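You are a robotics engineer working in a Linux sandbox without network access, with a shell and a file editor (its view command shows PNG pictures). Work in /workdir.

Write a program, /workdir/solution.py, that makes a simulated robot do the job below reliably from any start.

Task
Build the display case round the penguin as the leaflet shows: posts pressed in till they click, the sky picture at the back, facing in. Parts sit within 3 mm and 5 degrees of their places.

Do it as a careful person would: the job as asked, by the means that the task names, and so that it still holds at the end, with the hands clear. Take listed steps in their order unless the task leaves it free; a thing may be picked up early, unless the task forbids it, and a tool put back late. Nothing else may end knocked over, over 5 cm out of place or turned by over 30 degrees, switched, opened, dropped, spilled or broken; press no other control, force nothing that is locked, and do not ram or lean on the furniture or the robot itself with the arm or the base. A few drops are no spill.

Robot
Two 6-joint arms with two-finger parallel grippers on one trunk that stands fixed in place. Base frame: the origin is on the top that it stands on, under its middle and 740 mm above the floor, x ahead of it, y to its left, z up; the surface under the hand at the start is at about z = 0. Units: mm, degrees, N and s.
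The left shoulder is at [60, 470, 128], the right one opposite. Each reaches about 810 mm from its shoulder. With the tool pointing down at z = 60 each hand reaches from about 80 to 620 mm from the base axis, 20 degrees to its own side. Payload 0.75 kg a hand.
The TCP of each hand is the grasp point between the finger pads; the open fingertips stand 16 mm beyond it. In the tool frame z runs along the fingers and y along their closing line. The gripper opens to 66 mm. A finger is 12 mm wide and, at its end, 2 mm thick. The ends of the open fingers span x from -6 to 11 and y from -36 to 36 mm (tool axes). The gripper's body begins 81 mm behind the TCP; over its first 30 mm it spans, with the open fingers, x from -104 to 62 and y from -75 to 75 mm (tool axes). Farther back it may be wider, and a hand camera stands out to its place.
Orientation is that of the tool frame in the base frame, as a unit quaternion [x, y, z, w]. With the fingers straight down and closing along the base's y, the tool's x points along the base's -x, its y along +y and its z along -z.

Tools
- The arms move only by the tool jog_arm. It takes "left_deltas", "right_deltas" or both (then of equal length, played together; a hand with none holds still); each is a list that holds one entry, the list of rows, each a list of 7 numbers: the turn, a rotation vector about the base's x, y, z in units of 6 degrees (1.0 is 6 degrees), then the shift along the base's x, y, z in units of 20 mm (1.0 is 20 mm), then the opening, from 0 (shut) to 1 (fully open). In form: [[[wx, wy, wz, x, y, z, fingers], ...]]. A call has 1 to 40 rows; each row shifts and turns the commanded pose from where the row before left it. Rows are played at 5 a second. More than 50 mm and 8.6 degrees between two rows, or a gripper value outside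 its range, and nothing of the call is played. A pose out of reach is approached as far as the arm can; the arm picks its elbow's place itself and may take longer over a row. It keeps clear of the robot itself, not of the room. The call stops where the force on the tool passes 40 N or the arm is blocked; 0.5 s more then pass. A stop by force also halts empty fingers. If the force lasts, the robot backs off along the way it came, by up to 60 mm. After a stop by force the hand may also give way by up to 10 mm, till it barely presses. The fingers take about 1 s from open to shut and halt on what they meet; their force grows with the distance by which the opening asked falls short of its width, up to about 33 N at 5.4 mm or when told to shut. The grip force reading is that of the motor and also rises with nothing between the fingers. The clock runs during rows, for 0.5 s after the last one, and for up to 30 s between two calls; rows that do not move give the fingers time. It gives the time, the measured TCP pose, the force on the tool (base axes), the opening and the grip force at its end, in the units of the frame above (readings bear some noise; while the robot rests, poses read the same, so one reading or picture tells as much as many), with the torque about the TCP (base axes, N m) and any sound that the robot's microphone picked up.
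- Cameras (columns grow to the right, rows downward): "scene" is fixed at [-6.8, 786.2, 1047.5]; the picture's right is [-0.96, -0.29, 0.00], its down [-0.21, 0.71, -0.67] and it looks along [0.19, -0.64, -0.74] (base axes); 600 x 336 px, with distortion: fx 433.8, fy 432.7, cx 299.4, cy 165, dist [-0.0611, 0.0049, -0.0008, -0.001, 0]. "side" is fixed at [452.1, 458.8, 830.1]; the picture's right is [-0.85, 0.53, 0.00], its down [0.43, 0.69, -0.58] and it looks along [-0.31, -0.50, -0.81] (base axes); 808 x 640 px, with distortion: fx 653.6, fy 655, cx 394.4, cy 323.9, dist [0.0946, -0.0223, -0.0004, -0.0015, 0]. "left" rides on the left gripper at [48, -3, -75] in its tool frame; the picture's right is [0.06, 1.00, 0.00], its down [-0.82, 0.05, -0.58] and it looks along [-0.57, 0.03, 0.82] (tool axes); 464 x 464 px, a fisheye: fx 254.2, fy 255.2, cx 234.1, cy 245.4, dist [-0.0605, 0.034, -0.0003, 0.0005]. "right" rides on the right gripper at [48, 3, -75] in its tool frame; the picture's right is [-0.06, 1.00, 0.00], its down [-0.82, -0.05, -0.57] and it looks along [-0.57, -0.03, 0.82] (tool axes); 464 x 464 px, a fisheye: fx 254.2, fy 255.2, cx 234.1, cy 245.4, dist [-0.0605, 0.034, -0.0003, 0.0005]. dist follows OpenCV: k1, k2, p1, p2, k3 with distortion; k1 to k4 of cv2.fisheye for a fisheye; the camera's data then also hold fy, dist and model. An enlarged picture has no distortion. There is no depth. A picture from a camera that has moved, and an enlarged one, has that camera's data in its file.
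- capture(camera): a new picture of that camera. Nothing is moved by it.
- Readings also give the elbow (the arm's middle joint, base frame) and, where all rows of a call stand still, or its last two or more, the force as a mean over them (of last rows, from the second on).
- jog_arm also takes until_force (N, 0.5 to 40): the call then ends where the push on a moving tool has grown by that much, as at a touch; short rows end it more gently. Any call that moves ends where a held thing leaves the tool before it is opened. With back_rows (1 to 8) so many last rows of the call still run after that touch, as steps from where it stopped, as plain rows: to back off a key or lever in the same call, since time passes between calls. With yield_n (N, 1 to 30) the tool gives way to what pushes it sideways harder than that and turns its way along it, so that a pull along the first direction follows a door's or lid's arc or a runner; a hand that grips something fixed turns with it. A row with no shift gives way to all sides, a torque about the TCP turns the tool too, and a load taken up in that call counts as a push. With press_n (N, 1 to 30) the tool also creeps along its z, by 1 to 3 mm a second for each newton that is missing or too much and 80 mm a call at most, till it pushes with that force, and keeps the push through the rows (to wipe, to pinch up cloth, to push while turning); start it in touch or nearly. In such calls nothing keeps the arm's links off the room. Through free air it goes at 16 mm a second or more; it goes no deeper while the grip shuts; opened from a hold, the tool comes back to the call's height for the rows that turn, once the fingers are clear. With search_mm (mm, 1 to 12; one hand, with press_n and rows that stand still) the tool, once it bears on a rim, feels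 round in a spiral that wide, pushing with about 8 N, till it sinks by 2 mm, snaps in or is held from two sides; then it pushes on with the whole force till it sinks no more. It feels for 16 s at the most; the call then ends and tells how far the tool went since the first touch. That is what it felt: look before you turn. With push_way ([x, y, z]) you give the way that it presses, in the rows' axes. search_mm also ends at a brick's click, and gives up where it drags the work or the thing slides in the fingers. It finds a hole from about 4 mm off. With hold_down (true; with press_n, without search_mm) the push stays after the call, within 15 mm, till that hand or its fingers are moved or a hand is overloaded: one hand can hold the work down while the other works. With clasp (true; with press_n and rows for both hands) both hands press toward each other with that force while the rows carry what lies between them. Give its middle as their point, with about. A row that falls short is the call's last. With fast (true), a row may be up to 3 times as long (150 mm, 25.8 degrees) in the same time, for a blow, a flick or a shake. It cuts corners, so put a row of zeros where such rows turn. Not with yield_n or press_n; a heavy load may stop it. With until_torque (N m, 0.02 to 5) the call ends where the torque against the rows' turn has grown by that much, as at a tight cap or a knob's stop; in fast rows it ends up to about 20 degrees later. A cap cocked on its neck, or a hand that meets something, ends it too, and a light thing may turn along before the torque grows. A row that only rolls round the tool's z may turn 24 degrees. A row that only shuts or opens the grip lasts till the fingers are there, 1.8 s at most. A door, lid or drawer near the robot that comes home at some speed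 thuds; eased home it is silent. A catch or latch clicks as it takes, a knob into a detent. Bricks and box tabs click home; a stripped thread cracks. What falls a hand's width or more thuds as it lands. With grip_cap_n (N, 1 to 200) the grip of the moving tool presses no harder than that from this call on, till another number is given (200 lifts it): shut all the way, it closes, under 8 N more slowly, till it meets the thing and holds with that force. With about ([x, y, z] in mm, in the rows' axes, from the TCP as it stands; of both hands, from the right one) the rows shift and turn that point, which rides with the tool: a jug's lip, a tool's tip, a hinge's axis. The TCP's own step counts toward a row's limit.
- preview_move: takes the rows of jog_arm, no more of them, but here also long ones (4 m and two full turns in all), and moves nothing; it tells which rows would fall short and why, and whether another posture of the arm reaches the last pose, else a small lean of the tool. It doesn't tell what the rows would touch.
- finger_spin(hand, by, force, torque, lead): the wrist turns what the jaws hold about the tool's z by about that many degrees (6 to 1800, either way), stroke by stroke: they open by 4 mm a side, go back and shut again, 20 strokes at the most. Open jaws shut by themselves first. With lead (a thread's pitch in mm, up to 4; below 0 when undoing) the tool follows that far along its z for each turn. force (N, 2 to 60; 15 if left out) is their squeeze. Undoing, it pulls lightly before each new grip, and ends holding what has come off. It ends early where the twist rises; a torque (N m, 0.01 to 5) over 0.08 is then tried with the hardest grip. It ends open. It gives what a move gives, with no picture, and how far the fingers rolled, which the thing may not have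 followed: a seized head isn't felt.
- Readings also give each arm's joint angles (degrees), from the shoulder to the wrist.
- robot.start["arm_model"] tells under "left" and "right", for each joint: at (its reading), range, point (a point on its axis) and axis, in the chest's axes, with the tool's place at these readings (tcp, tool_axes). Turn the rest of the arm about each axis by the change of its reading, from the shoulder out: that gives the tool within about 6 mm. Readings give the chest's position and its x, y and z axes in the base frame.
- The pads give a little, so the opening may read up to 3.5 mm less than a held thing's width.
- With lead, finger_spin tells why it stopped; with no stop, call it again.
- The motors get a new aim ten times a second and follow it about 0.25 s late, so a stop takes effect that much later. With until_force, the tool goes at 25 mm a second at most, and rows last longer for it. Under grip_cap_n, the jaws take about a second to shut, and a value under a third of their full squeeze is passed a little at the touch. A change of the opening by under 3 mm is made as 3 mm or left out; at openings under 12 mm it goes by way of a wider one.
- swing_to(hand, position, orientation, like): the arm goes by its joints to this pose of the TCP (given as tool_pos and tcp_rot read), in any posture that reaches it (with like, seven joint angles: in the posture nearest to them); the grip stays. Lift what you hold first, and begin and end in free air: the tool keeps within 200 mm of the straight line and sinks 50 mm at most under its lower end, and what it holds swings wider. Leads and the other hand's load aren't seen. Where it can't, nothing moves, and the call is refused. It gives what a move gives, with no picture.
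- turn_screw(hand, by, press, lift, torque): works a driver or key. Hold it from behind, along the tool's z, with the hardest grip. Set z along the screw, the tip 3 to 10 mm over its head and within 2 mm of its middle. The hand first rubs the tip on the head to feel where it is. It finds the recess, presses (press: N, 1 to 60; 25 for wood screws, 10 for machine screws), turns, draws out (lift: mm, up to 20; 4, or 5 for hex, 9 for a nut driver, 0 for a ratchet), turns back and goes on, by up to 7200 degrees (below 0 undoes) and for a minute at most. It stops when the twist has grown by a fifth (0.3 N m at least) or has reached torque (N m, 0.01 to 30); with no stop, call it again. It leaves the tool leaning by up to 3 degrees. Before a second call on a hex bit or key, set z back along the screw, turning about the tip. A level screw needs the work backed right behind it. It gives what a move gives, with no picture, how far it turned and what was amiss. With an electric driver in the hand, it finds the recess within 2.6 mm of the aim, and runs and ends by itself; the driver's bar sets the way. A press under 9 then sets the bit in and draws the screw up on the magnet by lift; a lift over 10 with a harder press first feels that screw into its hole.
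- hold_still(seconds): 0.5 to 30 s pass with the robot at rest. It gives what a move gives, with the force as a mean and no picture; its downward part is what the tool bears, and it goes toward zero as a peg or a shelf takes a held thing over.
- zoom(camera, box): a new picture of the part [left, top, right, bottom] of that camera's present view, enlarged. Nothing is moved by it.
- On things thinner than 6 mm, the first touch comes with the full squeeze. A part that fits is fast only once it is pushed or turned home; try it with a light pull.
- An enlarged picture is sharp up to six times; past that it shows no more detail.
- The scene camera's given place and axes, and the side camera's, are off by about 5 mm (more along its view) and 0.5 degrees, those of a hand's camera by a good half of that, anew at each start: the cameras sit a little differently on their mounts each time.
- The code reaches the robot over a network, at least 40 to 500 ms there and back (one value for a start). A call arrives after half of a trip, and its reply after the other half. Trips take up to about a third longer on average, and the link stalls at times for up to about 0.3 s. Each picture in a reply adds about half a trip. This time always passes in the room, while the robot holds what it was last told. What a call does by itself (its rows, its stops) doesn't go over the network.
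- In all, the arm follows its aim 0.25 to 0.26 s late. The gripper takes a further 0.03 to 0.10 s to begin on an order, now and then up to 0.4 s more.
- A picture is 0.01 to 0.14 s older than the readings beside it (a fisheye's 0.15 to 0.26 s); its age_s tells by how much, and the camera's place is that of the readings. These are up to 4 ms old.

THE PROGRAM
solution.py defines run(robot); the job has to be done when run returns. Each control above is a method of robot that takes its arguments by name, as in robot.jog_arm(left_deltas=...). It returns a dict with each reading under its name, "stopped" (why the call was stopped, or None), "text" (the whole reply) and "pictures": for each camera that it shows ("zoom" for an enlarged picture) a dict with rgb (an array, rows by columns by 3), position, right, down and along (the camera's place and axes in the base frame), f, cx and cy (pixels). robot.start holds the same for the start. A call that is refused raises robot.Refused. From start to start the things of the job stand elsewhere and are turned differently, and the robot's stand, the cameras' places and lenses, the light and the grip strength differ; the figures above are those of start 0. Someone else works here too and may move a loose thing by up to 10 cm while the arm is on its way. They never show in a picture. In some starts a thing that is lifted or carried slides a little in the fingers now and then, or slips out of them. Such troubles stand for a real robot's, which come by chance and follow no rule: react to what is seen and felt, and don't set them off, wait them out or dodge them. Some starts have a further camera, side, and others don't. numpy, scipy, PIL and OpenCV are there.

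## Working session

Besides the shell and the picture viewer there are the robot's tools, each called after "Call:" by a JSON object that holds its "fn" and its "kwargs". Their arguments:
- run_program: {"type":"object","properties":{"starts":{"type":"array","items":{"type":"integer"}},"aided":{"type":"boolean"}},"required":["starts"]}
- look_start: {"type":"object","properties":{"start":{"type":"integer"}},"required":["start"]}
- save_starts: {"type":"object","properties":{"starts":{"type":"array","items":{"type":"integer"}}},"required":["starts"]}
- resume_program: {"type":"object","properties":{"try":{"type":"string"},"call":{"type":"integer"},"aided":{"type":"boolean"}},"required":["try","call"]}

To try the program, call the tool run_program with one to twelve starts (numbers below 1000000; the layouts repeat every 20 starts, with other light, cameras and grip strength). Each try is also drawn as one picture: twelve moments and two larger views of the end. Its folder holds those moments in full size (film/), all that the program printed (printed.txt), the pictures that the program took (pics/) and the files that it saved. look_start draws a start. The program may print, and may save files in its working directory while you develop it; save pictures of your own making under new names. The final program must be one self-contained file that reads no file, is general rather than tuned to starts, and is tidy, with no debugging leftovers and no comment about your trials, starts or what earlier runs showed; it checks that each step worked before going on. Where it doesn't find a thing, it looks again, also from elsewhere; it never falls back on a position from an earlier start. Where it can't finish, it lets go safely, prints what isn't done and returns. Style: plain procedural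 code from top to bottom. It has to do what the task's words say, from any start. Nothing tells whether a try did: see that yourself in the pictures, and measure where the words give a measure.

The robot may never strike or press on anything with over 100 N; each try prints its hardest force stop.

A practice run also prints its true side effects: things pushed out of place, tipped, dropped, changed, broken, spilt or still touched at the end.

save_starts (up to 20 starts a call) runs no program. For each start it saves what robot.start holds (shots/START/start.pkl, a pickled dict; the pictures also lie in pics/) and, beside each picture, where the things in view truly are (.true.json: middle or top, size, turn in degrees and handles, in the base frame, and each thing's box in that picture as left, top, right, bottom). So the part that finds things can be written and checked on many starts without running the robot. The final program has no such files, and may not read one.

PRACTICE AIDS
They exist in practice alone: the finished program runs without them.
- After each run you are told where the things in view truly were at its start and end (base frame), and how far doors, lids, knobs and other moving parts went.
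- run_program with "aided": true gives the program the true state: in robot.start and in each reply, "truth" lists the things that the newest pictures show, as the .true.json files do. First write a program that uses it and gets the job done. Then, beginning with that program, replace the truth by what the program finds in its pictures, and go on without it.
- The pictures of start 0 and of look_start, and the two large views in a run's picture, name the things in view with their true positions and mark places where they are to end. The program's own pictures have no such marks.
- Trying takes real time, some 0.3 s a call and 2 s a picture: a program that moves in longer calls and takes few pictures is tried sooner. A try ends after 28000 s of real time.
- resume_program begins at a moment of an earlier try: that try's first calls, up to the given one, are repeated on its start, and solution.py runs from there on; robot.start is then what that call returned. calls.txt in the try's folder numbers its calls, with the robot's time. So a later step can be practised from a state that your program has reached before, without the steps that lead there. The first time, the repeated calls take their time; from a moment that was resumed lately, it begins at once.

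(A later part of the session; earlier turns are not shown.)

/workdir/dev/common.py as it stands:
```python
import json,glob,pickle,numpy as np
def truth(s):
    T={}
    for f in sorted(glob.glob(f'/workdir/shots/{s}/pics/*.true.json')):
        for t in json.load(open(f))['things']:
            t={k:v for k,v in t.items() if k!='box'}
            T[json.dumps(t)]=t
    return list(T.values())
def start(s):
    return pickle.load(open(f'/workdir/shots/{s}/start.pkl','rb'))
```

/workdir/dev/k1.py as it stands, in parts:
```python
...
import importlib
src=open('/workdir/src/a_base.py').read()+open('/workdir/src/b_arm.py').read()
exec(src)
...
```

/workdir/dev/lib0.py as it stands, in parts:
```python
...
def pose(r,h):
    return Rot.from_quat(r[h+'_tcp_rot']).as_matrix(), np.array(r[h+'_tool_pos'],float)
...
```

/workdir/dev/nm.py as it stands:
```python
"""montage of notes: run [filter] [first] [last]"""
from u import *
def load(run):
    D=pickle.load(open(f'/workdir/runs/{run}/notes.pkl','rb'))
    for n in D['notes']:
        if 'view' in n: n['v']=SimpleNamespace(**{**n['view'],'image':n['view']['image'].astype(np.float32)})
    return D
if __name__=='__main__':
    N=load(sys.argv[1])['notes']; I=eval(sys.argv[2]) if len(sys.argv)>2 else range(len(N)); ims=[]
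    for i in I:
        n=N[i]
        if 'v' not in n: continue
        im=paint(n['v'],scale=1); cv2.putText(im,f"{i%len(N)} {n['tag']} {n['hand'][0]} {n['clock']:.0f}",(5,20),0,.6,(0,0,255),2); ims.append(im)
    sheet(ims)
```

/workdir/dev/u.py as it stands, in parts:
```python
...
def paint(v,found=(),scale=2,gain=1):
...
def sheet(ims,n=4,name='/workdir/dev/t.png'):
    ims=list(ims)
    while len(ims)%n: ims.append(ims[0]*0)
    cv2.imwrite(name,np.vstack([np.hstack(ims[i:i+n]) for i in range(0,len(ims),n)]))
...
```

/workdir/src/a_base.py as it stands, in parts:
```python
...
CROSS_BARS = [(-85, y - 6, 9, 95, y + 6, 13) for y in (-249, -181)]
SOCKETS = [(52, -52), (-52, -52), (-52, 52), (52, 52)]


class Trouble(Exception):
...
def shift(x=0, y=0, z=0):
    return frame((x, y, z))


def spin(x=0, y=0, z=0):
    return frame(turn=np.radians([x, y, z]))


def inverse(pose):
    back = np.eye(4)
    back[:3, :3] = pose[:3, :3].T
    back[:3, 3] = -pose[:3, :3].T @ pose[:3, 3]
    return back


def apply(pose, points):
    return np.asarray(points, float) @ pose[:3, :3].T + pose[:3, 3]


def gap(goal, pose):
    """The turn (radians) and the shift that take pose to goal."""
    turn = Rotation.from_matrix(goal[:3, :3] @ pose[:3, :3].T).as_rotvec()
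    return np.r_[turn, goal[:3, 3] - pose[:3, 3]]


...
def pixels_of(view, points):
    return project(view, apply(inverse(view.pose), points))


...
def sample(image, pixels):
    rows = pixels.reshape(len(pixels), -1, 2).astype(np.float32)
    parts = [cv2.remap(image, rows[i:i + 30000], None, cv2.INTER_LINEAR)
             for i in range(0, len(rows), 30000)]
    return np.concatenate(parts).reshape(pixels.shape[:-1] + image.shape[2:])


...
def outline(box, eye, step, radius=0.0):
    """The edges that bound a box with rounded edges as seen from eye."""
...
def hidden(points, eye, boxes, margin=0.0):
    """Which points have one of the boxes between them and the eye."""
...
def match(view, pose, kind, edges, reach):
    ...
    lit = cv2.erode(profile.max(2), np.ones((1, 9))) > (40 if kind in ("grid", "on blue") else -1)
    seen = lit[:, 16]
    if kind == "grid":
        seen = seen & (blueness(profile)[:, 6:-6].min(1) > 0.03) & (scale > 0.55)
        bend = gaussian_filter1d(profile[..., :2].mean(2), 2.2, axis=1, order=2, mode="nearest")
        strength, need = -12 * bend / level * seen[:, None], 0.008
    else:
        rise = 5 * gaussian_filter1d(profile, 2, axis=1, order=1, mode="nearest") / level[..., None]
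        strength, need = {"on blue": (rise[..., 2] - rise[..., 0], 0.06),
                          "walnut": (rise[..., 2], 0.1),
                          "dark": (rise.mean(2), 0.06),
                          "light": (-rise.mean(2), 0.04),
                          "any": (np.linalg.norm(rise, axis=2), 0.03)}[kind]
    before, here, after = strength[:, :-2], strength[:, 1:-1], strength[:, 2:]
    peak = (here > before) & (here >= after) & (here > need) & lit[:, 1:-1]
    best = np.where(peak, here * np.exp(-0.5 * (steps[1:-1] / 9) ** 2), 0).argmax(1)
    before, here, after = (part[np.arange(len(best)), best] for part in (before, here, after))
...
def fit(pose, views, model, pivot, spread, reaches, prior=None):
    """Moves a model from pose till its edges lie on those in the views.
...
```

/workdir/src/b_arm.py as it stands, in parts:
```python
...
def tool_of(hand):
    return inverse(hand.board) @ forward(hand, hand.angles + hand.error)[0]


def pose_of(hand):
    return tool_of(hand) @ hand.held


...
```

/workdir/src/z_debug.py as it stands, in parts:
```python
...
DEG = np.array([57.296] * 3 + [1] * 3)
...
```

View /workdir/start0/pics/000_side.png

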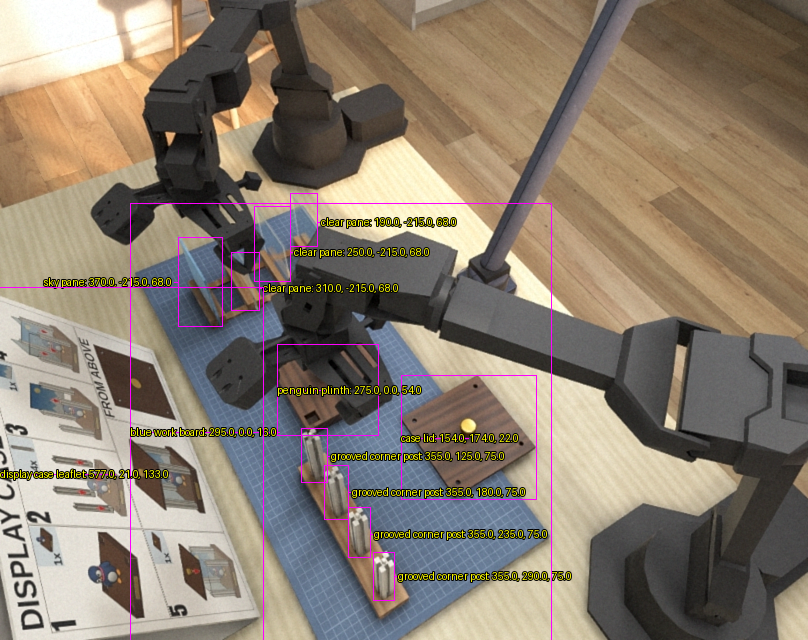

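```bash
cd /workdir/dev; python3 nm.py 018_start15 'range(5,16)'; cat /workdir/runs/018_start15/say.txt; cat /workdir/runs/018_start15/printed.txt | head -20; python3 -c "
from common import *
for t in truth(15): print(t)"
```

```text
 205   233 n1   case [ 0.   -0.    0.49  0.22  0.03 -0.  ] doubt [0.01 0.01 0.08 0.08 0.08 0.01] e 37 0.60
 212   242 n3     glide  r [ -0.57   0.78   0.07   0.34 -13.26  24.66] F [ 0.3 -0.9  2.2] w 29.9 0.6
 213   243 n3     glide  r [-0.11  0.15  0.24  0.26 -8.89 19.11] F [1.1 0.6 1.3] w 29.9 0
 214   244 n3     glide  r [-0.1   0.15  0.25  0.91 -6.34 14.66] F [-0.1 -0.9  2.2] w 29.9 0.9
 215   245 n3     glide  r [-0.11 -0.    0.19  0.96 -4.1   8.81] F [ 0.9 -0.3  2.3] w 29.9 0.6
 216   246 n3     glide  r [-0.06  0.18  0.18  0.11 -2.38  4.68] F [ 1.  -1.1  1.8] w 29.9 0.5
 217   246 n3     glide  r [-0.06  0.18  0.18 -0.3  -1.67  2.97] F [ 0.2 -0.4  3. ] w 29.9 1.1
 218   248 n3     glide  r [-0.1  -0.    0.2  -0.23 -0.55  0.65] F [ 0.  -0.1  1.7] w 29.9 0.0
 219   248 n3     glide  r [-0.09  0.15  0.27 -0.33 -0.65  0.44] F [ 0.4 -0.3  1.8] w 29.9 1.1
 220   250 n3     glide  r [-0.09  0.15  0.27 -0.74  0.06 -0.36] F [-0.2 -0.7  3.8] w 29.9 1.2
 223   253 n4     taken  r [-0.03 -0.22  0.08 -0.42  0.39 -2.11] F [ 0.1 -1.1  1.5] w 2.0 30.3
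 235   266 n10  CHECKPOINT hover-60
 246   281 n15  CHECKPOINT hover-55
{'name': 'sky pane', 'centre': [370.0, -215.0, 68.0], 'size': [96.0, 3.0, 109.0], 'yaw': -90.0, 'tilt': 0, 'foot_top_z': [13.0, 122.0]}
{'name': 'clear pane', 'centre': [310.0, -215.0, 68.0], 'size': [96.0, 3.0, 109.0], 'yaw': -90.0, 'tilt': 0, 'foot_top_z': [13.0, 122.0]}
{'name': 'clear pane', 'centre': [250.0, -215.0, 68.0], 'size': [96.0, 3.0, 109.0], 'yaw': -90.0, 'tilt': 0, 'foot_top_z': [13.0, 122.0]}
{'name': 'clear pane', 'centre': [190.0, -215.0, 68.0], 'size': [96.0, 3.0, 109.0], 'yaw': -90.0, 'tilt': 0, 'foot_top_z': [13.0, 122.0]}
{'name': 'case lid', 'centre': [247.0, 255.0, 22.0], 'size': [132.0, 132.0, 26.0], 'yaw': -10.0, 'tilt': 0, 'foot_top_z': [9.0, 35.0]}
{'name': 'grooved corner post', 'centre': [355.0, 290.0, 75.0], 'size': [16.0, 16.0, 131.0], 'yaw': -90.0, 'tilt': 0, 'foot_top_z': [9.0, 140.0]}
{'name': 'grooved corner post', 'centre': [355.0, 235.0, 75.0], 'size': [16.0, 16.0, 131.0], 'yaw': -90.0, 'tilt': 0, 'foot_top_z': [9.0, 140.0]}
{'name': 'grooved corner post', 'centre': [355.0, 180.0, 75.0], 'size': [16.0, 16.0, 131.0], 'yaw': -90.0, 'tilt': 0, 'foot_top_z': [9.0, 140.0]}
{'name': 'grooved corner post', 'centre': [355.0, 125.0, 75.0], 'size': [16.0, 16.0, 131.0], 'yaw': -90.0, 'tilt': 0, 'foot_top_z': [9.0, 140.0]}
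{'name': 'penguin plinth', 'centre': [275.0, 0.0, 54.0], 'size': [132.0, 132.0, 89.0], 'yaw': -90.0, 'tilt': 0, 'foot_top_z': [9.0, 98.0]}
{'name': 'blue work board', 'centre': [295.0, 0.0, 16.0], 'size': [680.0, 300.0, 31.0], 'yaw': -90.0, 'tilt': 0, 'foot_top_z': [0.0, 31.0]}
{'name': 'display case leaflet', 'centre': [590.0, 2.0, 133.0], 'size': [420.0, 193.0, 265.0], 'yaw': -89.0, 'tilt': 0, 'foot_top_z': [0.0, 265.0]}
{'name': 'clay doughnut', 'centre': [240.0, 580.0, 9.0], 'size': [40.0, 39.0, 18.0], 'yaw': 90.0, 'tilt': 0, 'foot_top_z': [0.0, 18.0]}
```

View /workdir/dev/t.png

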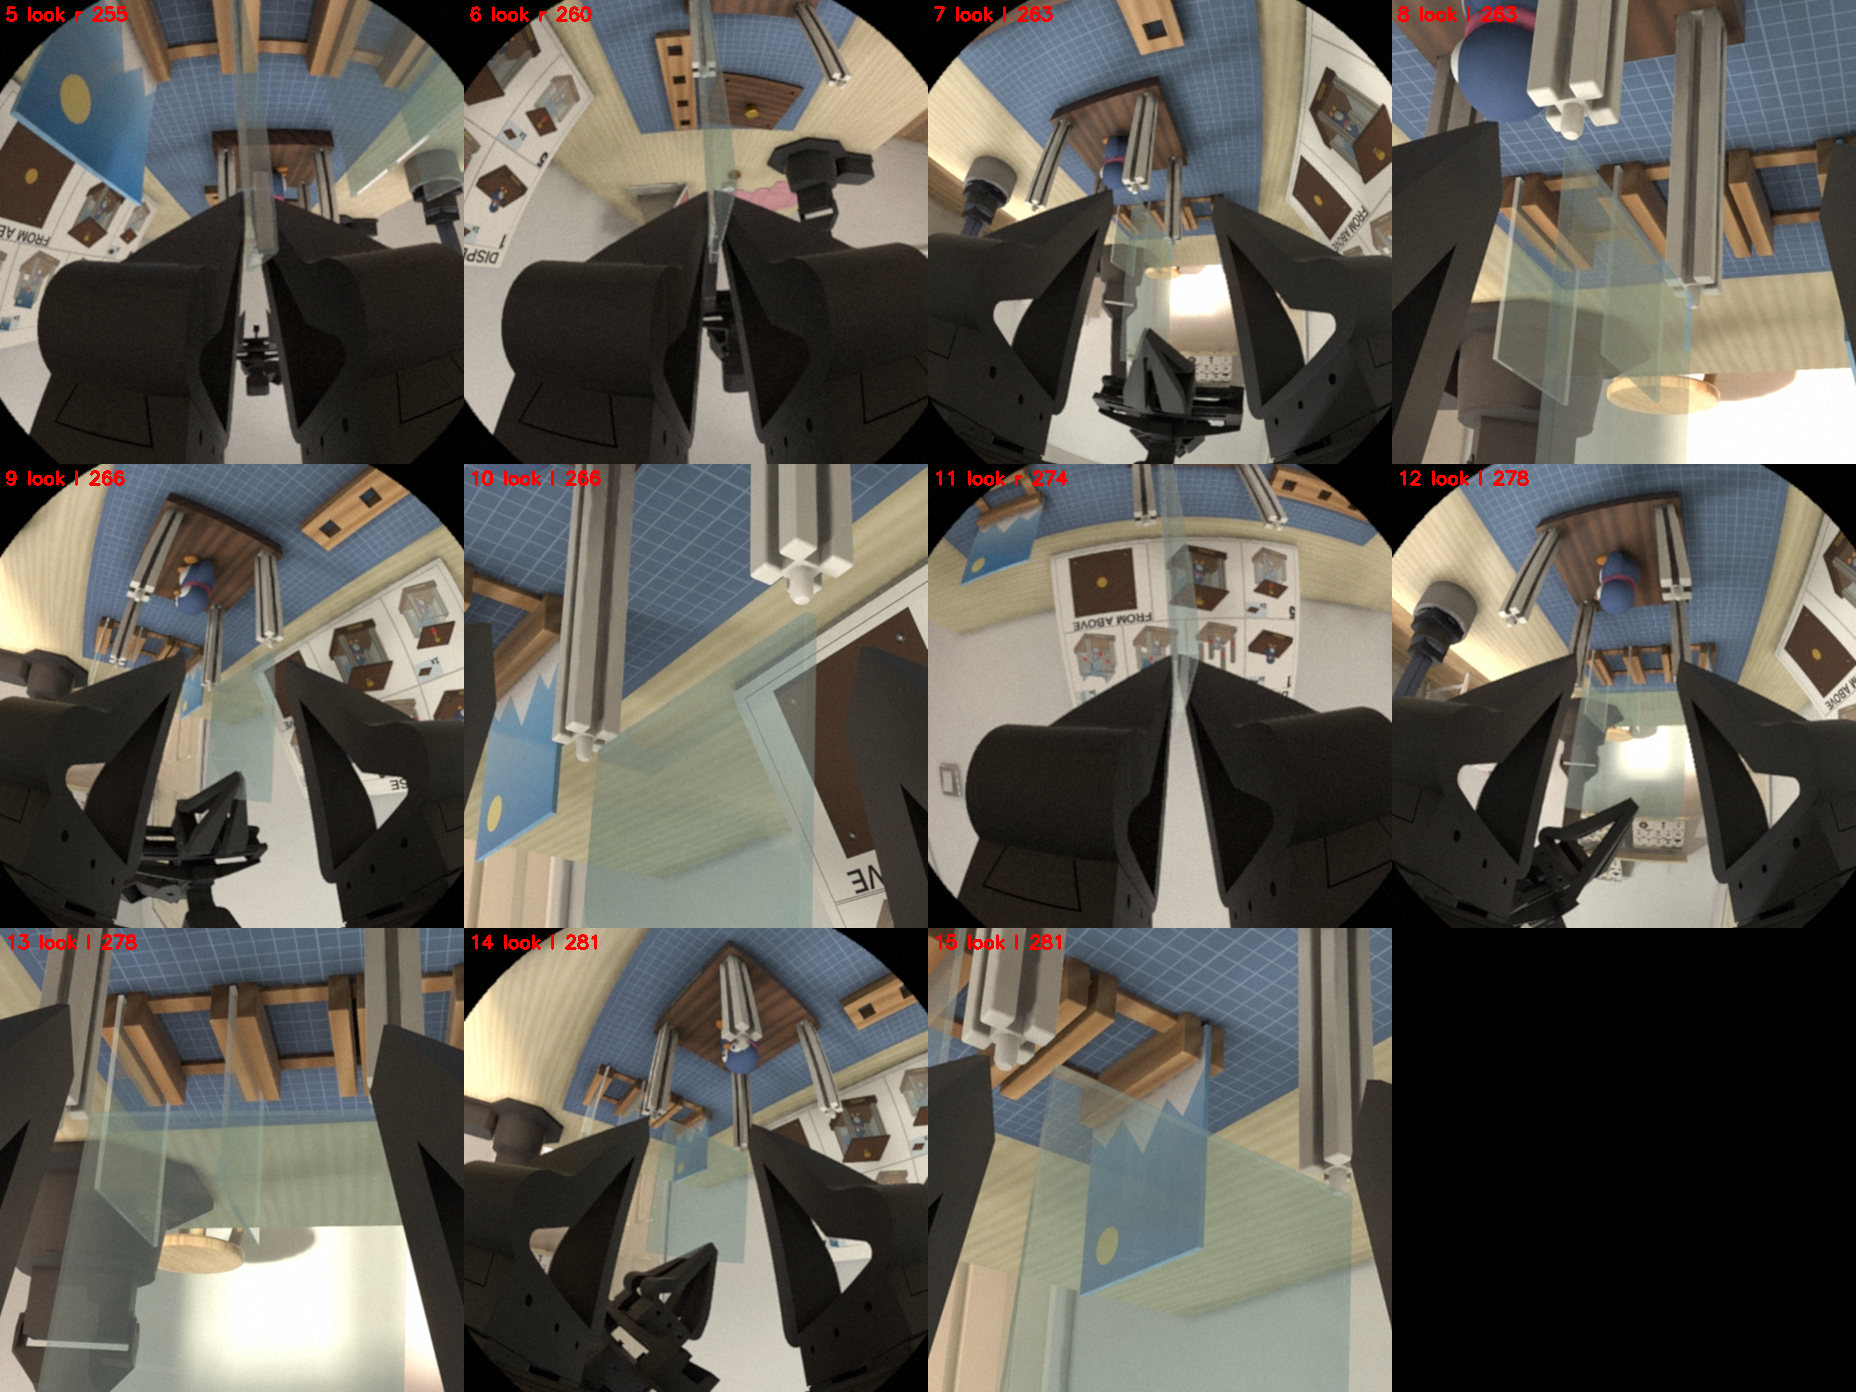

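```bash
cd /workdir/dev; cat > t40.py <<'E'
from nm import *
N=load('018_start15')['notes']
ims=[]
for i in (8,10,13,15):
    v=N[i]['v']; ims.append(paint(v,scale=2))
sheet(ims,2)
E
python3 t40.py
```

```text
(no output)
```

View /workdir/dev/t.png

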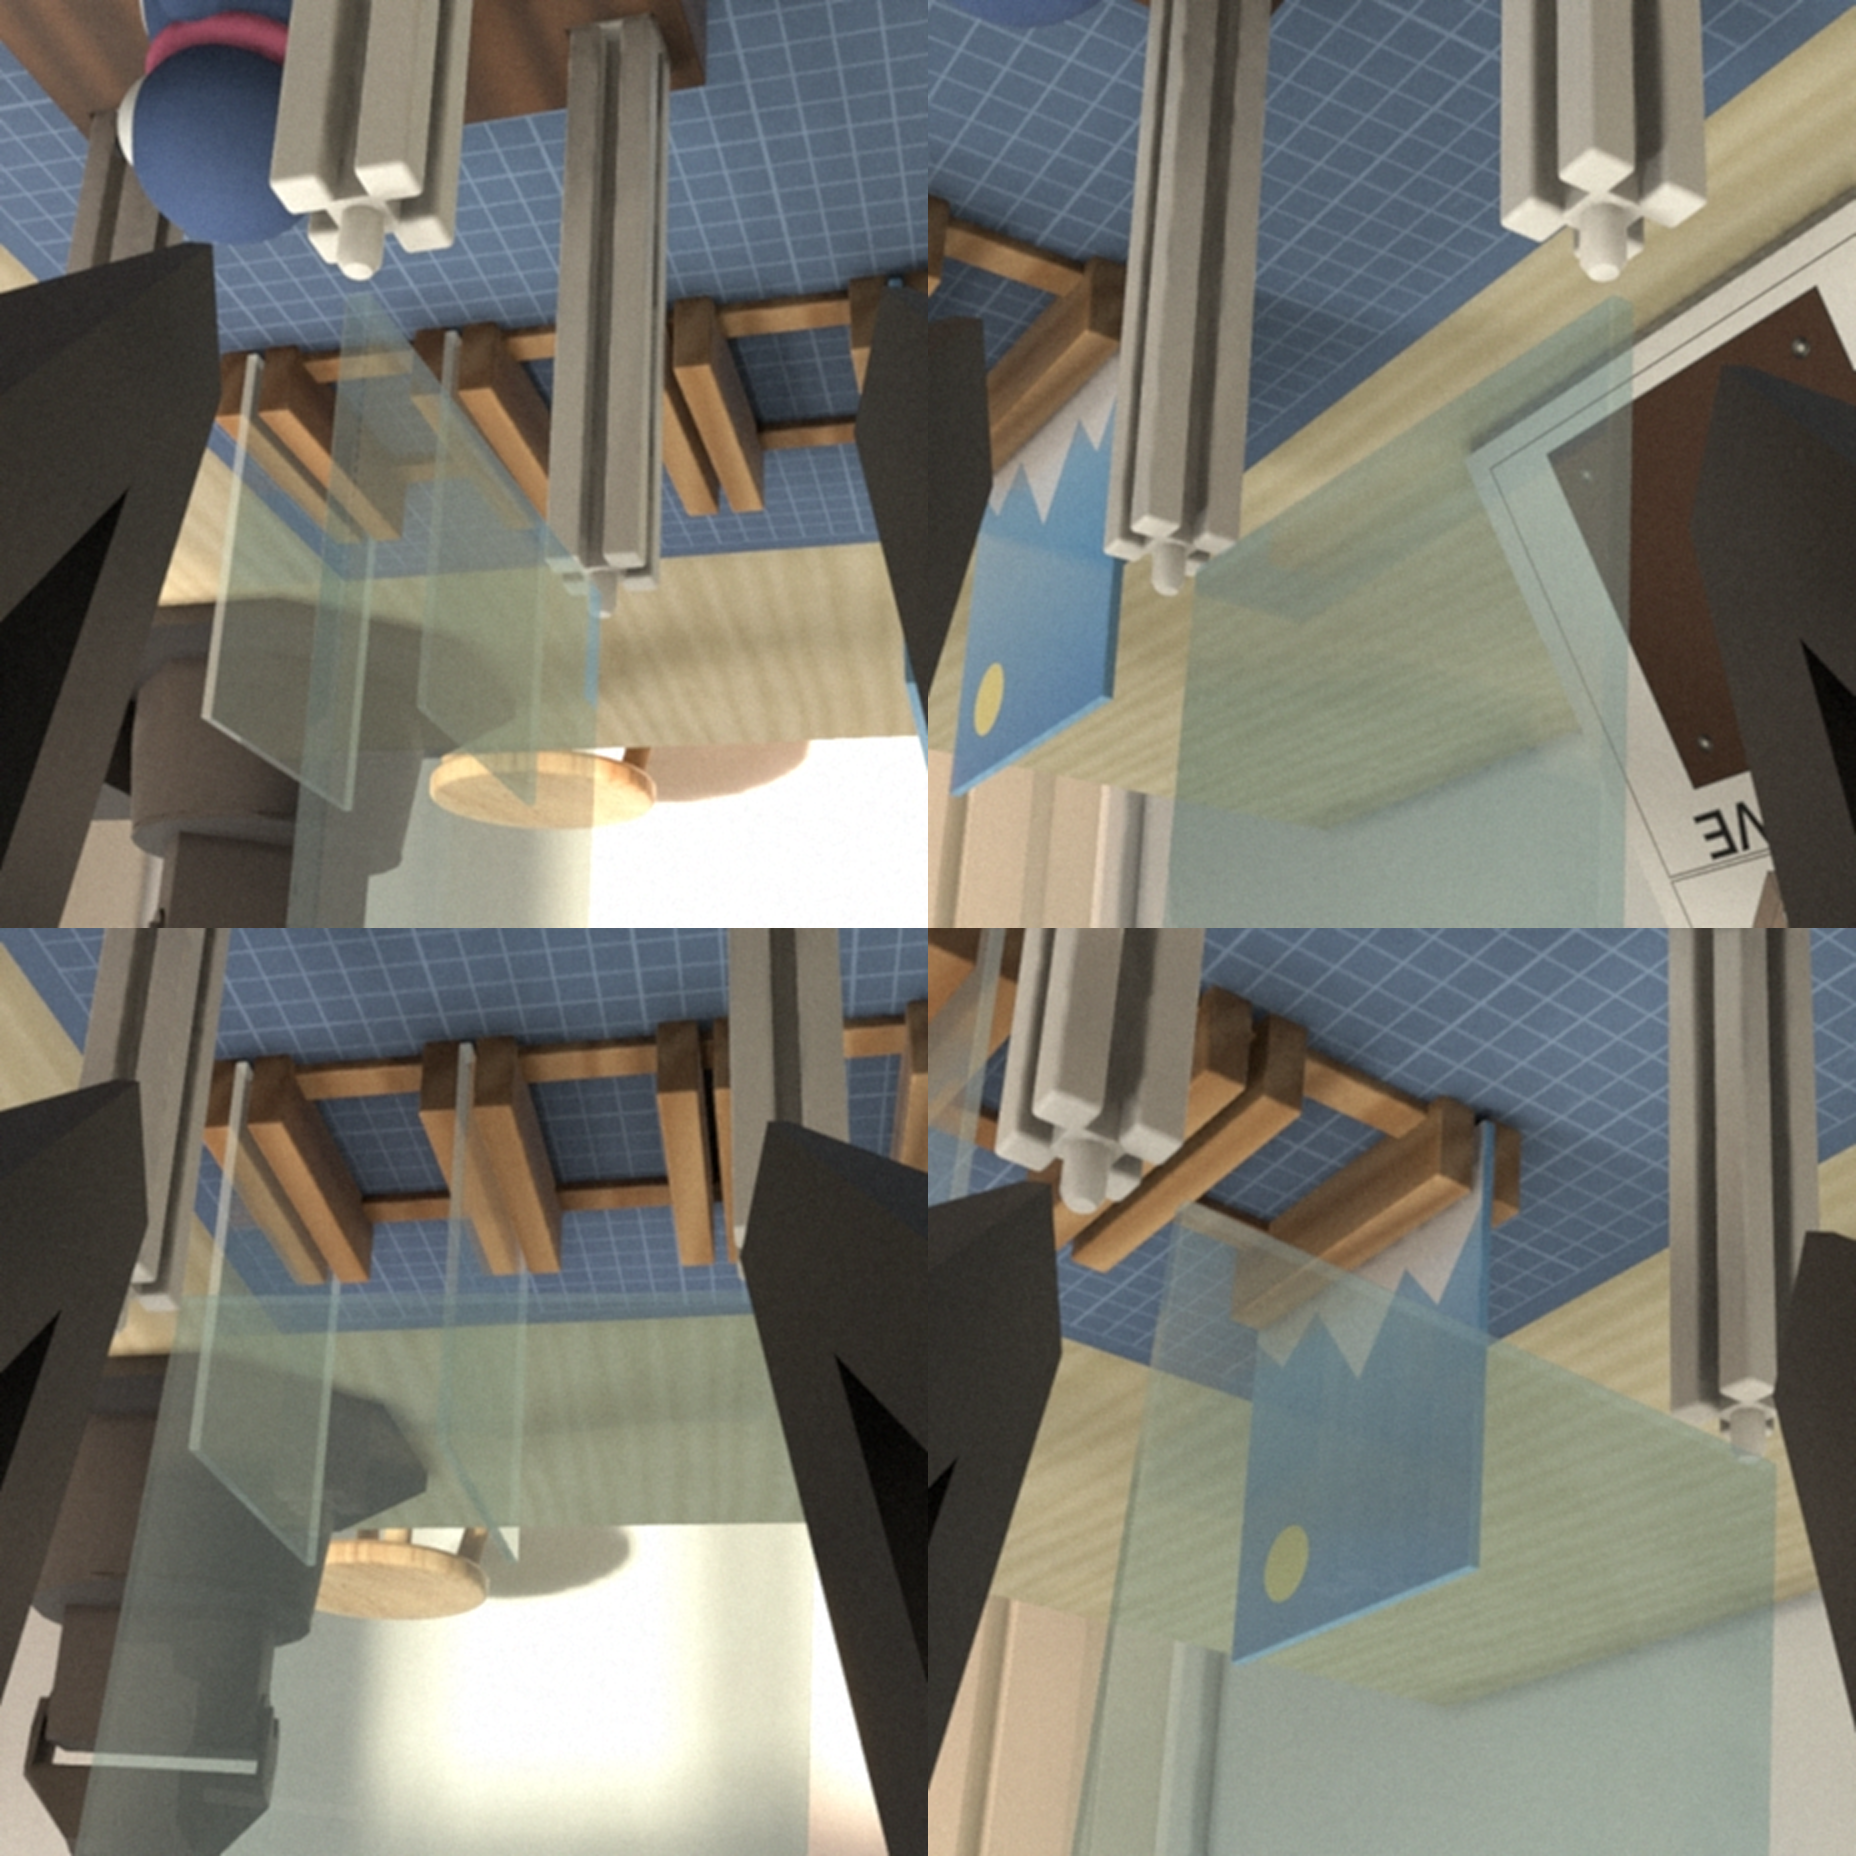

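```bash
cd /workdir/src; python3 - <<'E'
s=open('a_base.py').read()
s=s.replace('''        strength, need = {"on blue": (rise[..., 2] - rise[..., 0], 0.06),''','''        untinted = gaussian_filter1d(profile, 2, axis=1, mode="nearest") - TINT
        untinted /= np.linalg.norm(untinted, axis=2, keepdims=True) + 1
        strength, need = {"on blue": (rise[..., 2] - rise[..., 0], 0.06),
                          "tinted": (np.minimum((rise * untinted).sum(2), 0.25 + 0.1 * (rise * untinted).sum(2)), 0.025),''')
s=s.replace('''SOCKETS = [(52, -52), (-52, -52), (-52, 52), (52, 52)]
''','''SOCKETS = [(52, -52), (-52, -52), (-52, 52), (52, 52)]
TINT = (125, 150, 142)
''')
open('a_base.py','w').write(s)
E
cd ../dev; cat > t41.py <<'E'
from nm import *
N=load('018_start15')['notes']
POSTS=[(x-8,y-8,31,x+8,y+8,141) for x,y in SOCKETS]
def posts_model(which):
    def model(eye,reach):
        e=np.concatenate([outline(POSTS[i],eye,6,0.5) for i in which]); e=e[e[:,0,2]>70]
        return [("any",e[~hidden(e[:,0]+1.0*e[:,2],eye,POSTS)])]
    return model
def pane_model(rel,kind):
    def model(eye,reach):
        e=outline((-48,-1.5,0,48,1.5,109),eye,4,0.3); e=e[e[:,0,2]<70]
        return [(kind,e[~hidden(apply(rel,e[:,0]),apply(rel,eye),POSTS,1)])]
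    return model
ims=[]
for own,obs,which in ((6,(8,10),(0,3)),(11,(13,15),(0,1))):
    n=N[own]; case=n['case']; 
    # the pane was lowered after the own look
    slot=shift(52,0,141)@spin(z=90) if own==6 else shift(0,-52,141)
    for use in ([obs[0]],[obs[1]],list(obs)):
        views=[N[i]['v'] for i in use]
        c=fit(case,views,posts_model(which),apply(case@slot,(0,0,0)),(0.01,0.01,0.5,1,1,0.5),(2,1.5,1))
        pane=case@slot@shift(z=12)
        for kind in ('any','tinted'):
            r=fit(pane,views,pane_model(inverse(case)@pane,kind),apply(pane,(0,0,0)),(2,2,2,3,3,3),(6,4,3,2,1.2,0.8))
            print(own,use,kind,'case',gap(c.pose@slot,case@slot)*DEG,c.edges,round(c.edge_share,2),'pane',gap(inverse(c.pose@slot)@r.pose,np.eye(4))*DEG,r.doubt,r.edges,round(r.edge_share,2))
    ims+=[paint(v,r.found+c.found,2) for v in views]
sheet(ims,2)
E
python3 t41.py
```

```text
6 [8] any case [-0.   -0.   -0.11  0.07  0.49  0.37] 45 0.98 pane [ 0.19 -0.64  0.1   3.84 -0.3   7.51] [0.42 0.21 0.28 0.85 2.28 1.31] 49 0.89
6 [8] tinted case [-0.   -0.   -0.11  0.07  0.49  0.37] 45 0.98 pane [-0.35 -1.84  0.32  2.89  0.03  7.47] [0.4  0.19 0.29 0.86 2.28 1.31] 50 0.91
6 [10] any case [-0.   -0.   -0.1  -0.23  0.12 -0.32] 44 0.98 pane [-2.77  0.29 -2.43  4.3  -0.55  9.62] [0.42 0.38 0.43 1.33 1.92 1.32] 47 0.85
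6 [10] tinted case [-0.   -0.   -0.1  -0.23  0.12 -0.32] 44 0.98 pane [-0.65 -2.01 -0.11  5.42 -1.42  8.71] [0.38 0.29 0.41 1.24 1.83 1.24] 54 1.0
6 [8, 10] any case [-0.   -0.   -0.08 -0.15 -0.04 -0.18] 88 0.97 pane [-0.52 -2.11 -0.03  5.82 -1.18  8.79] [0.09 0.07 0.04 0.04 0.07 0.05] 104 0.95
6 [8, 10] tinted case [-0.   -0.   -0.08 -0.15 -0.04 -0.18] 88 0.97 pane [-0.22 -2.18 -0.01  5.86 -0.93  9.01] [0.09 0.07 0.04 0.03 0.07 0.05] 102 0.94
11 [13] any case [-0.   -0.    0.16 -0.1   0.65  0.27] 46 0.85 pane [-4.6  -0.84  0.73  4.84 -4.86  7.57] [0.48 0.16 0.4  0.11 0.57 0.33] 49 0.83
11 [13] tinted case [-0.   -0.    0.16 -0.1   0.65  0.27] 46 0.85 pane [-4.54 -0.87  0.75  4.86 -4.81  7.51] [0.48 0.16 0.42 0.11 0.59 0.33] 46 0.78
11 [15] any case [-0.   -0.    0.05 -0.23  0.04  0.06] 39 0.85 pane [ 0.12 -2.81  5.32 -4.97  8.35 10.65] [0.51 0.36 0.5  0.75 0.96 0.57] 37 0.67
11 [15] tinted case [-0.   -0.    0.05 -0.23  0.04  0.06] 39 0.85 pane [ 0.56 -2.96  0.01  7.24  1.31  5.34] [0.46 0.28 0.39 0.69 1.03 0.7 ] 56 1.0
11 [13, 15] any case [-0.   -0.   -0.04 -0.23  0.12  0.03] 84 0.84 pane [ 2.82 -0.44 -0.04  4.81  3.28 11.31] [0.24 0.09 0.09 0.07 0.15 0.08] 64 0.57
11 [13, 15] tinted case [-0.   -0.   -0.04 -0.23  0.12  0.03] 84 0.84 pane [-0.07 -3.03  0.55  7.26  0.34 10.18] [0.2  0.09 0.08 0.07 0.12 0.11] 72 0.63
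```

View /workdir/dev/t.png

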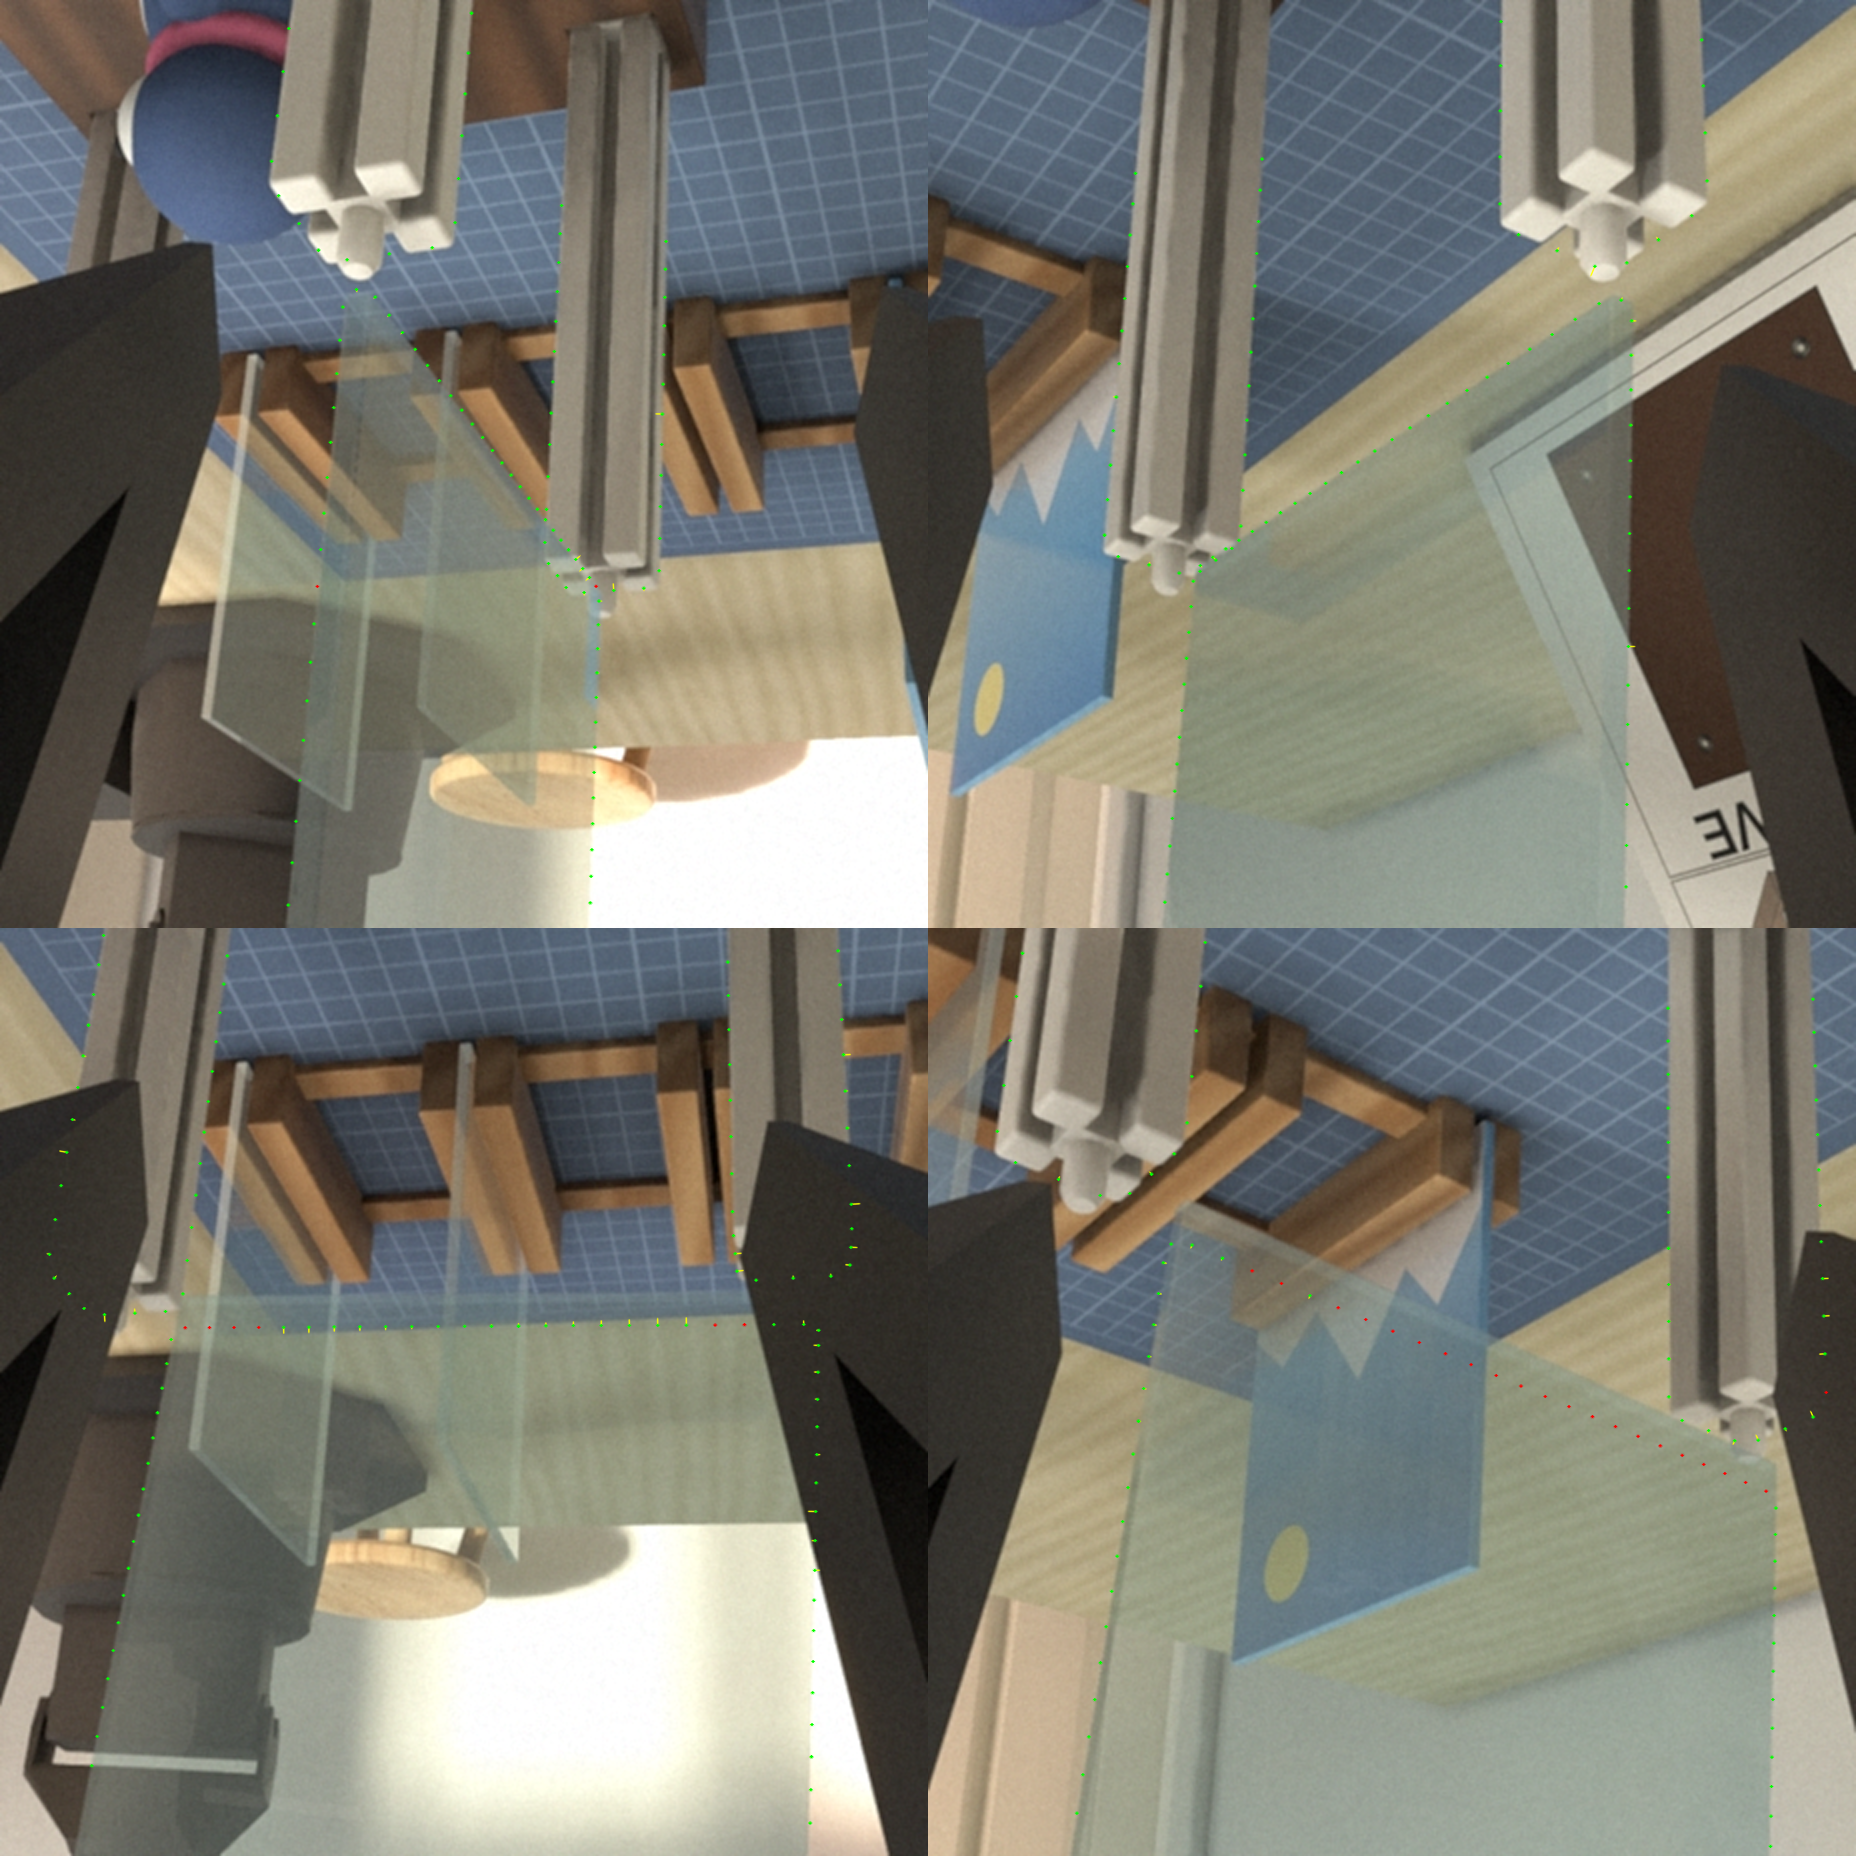

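```bash
cd /workdir/dev; cat > t42.py <<'E'
from nm import *
exec(open('/workdir/src/b_arm.py').read())
N=load('018_start15')['notes']
for tag,slot in (('hover-60',shift(52,0,141)@spin(z=90)),('hover-55',shift(0,-52,141))):
    calls,h=pickle.load(open(f'/workdir/runs/018_start15/state_{tag}.pkl','rb'))
    r=SimpleNamespace(**h['right'])
    print(tag,gap(inverse(r.kit.case@slot)@pose_of(r),np.eye(4))*DEG, np.degrees(r.angles))
for i in (4,5,6,11):
    n=N[i]; print(i,n['pose'][:3,3],(n['pose']@n['held'])[:3,3])
ims=[]
for i in (4,5,6,11):
    n=N[i]; v=n['v']; im=paint(v,scale=2)
    pane=n['pose']@n['held'] if i>4 else shift(35,-215,13)@spin(z=90)
    for a,b in (((-48,0),(48,0)),((48,0),(48,109)),((48,109),(-48,109))):
        for y in (-1.5,1.5):
            P=np.array([(a[0]+(b[0]-a[0])*t,y,a[1]+(b[1]-a[1])*t) for t in np.linspace(0,1,13)])
            for p in pixels_of(v,apply(pane,P)): cv2.circle(im,tuple(int(x) for x in (p+.5)*2),1,(0,0,255),-1)
    ims.append(im[:640,250:700])
sheet(ims,4)
E
python3 t42.py
```

```text
hover-60 [-0.31 -0.25 -0.01  1.95 -1.69 15.52] [ 50.27  12.66  80.79  37.23  52.65 -47.1 ]
hover-55 [-0.26 -0.37  0.51 -1.12  0.44 13.2 ] [ 79.35  12.21  80.58 -45.72  79.72  90.55]
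4 [  34.49 -214.72  112.49] [  34.49 -214.72  112.49]
5 [  35.47 -215.95  148.68] [  36.61 -216.42   50.79]
6 [ 53.19   4.92 263.43] [ 54.03   5.58 165.54]
11 [ -7.11 -43.12 277.96] [ -0.52 -40.02 180.34]
```

View /workdir/dev/t.png

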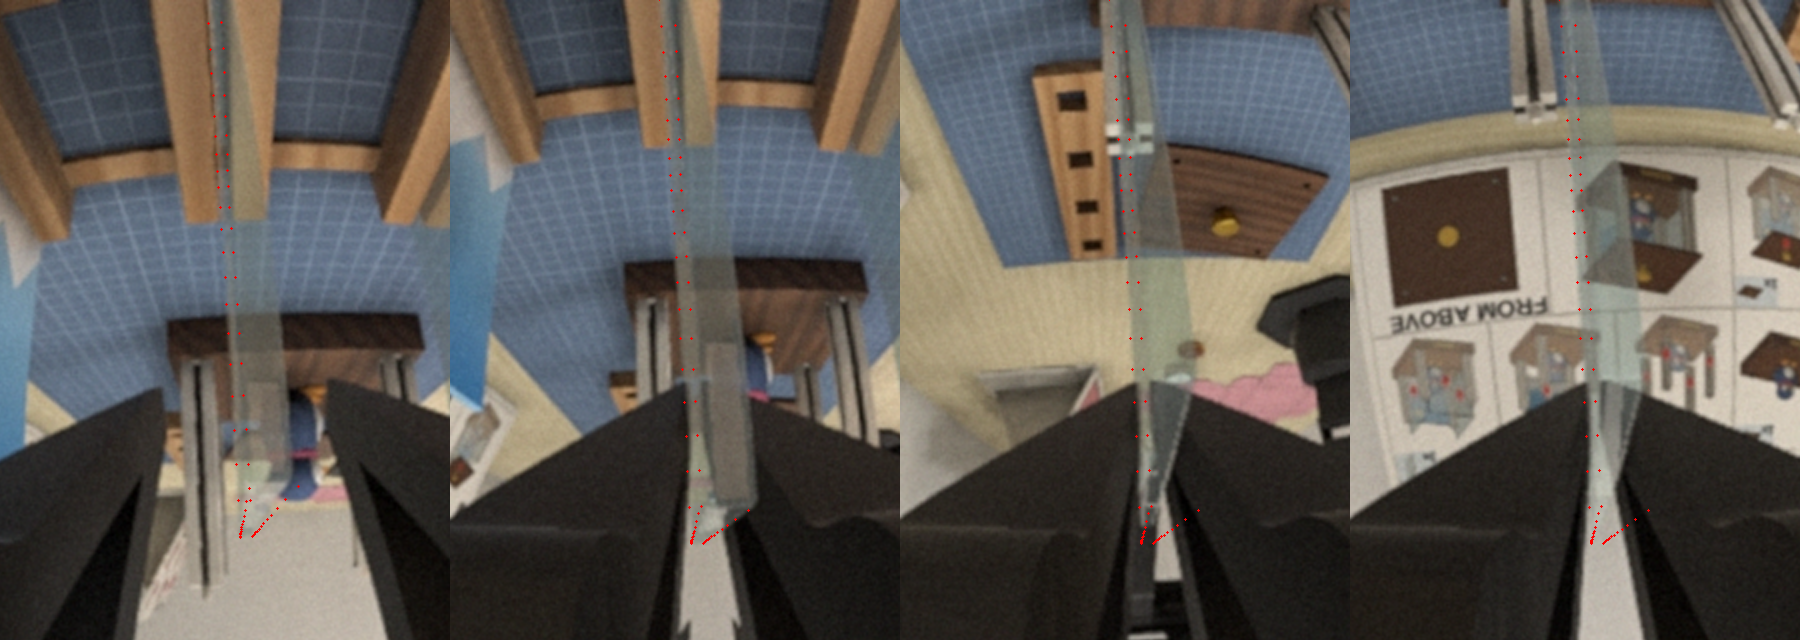

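```bash
cd /workdir/dev; cat > t43.py <<'E'
from nm import *
exec(open('/workdir/src/b_arm.py').read())
N=load('018_start15')['notes']
POSTS=[(x-8,y-8,31,x+8,y+8,141) for x,y in SOCKETS]
def pane_model(rel,kind):
    def model(eye,reach):
        e=outline((-48,-1.5,0,48,1.5,109),eye,4,0.3); e=e[e[:,0,2]<70]
        return [(kind,e[~hidden(apply(rel,e[:,0]),apply(rel,eye),POSTS,1)])]
    return model
for own,obs,g in ((6,(8,10),(0,-2.2,5.9,9)),(11,(13,15),(0,-3,7.2,5.3))):
    n=N[own]; case=n['case']
    slot=shift(52,0,141)@spin(z=90) if own==6 else shift(0,-52,141)
    views=[N[i]['v'] for i in obs]
    pane=case@slot@shift(g[2],0,g[3])@spin(y=g[1])
    r=fit(pane,views,pane_model(inverse(case)@pane,'tinted'),apply(pane,(0,0,0)),(2,2,2,3,3,3),(2,1.2,0.8))
    print(gap(inverse(case@slot)@r.pose,np.eye(4))*DEG,r.edges,r.edge_share)
    for kind,o,v in r.found:
        px=o[5][:,:2]; ac=o[5][:,2:]; ok=np.abs(o[2])<1
        img=cv2.GaussianBlur(v.image,(0,0),1)
        i=sample(img,(px-3.5*ac)[ok]); out=sample(img,(px+3.5*ac)[ok])
        best=[]
        for gam in (1,2.2):
          for a in (.2,.25,.3,.35,.4,.45,.5,.55,.6):
            c=((i/255)**gam-(1-a)*(out/255)**gam)/a; m=np.median(c,0)
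            pred=255*np.clip((1-a)*(out/255)**gam+a*m,0,9)**(1/gam)
            best.append((np.median(np.linalg.norm(pred-i,axis=1)),np.percentile(np.linalg.norm(pred-i,axis=1),80),gam,a,255*np.abs(m)**(1/gam)))
        best.sort(key=lambda b:b[0]+b[1]); print(len(i),best[0],[b for b in best if b[2]!=best[0][2]][0])
calls,h=pickle.load(open(f'/workdir/runs/018_start15/state_hover-55.pkl','rb'))
tool=tool_of(SimpleNamespace(**h['right']))
ims=[]
for i in (12,14):
    v=N[i]['v']; im=paint(v,scale=5,gain=2)
    for x in range(-30,61,10):
        for z in range(-100,21,10):
            p=pixels_of(v,apply(tool,[(x,0,z)]))[0]; cv2.circle(im,tuple(int(q) for q in (p+.5)*5),3,(0,0,255) if x==0 or z==0 else (0,255,255) if x==20 or z==-50 else (0,255,0),-1)
    ims.append(im[1300:2300,500:1500])
sheet(ims,2)
E
python3 t43.py
```

```text
[-0.22 -2.2  -0.09  5.82 -0.79  8.83] 102 0.9357798165137615
47 (np.float32(16.076797), np.float32(27.509354), 2.2, 0.6, array([115.67, 128.95, 125.43], dtype=float32)) (np.float32(18.50027), np.float32(27.123346), 1, 0.45, array([112.83, 135.43, 144.36], dtype=float32))
50 (np.float32(6.5119104), np.float32(12.672649), 1, 0.6, array([120.04, 136.22, 122.55], dtype=float32)) (np.float32(8.795887), np.float32(13.241187), 2.2, 0.55, array([111.76, 131.93, 120.51], dtype=float32))
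[ 0.04 -3.22  0.4   7.51  0.5   4.81] 105 0.9130434782608695
42 (np.float32(7.024263), np.float32(14.994505), 1, 0.45, array([127.88, 147.02, 135.37], dtype=float32)) (np.float32(8.715891), np.float32(15.647004), 2.2, 0.35, array([129.3 , 146.59, 133.6 ], dtype=float32))
55 (np.float32(10.543594), np.float32(15.97837), 2.2, 0.6, array([124.05, 142.03, 130.68], dtype=float32)) (np.float32(10.242896), np.float32(16.96296), 1, 0.6, array([126.83, 144.22, 133.77], dtype=float32))
```

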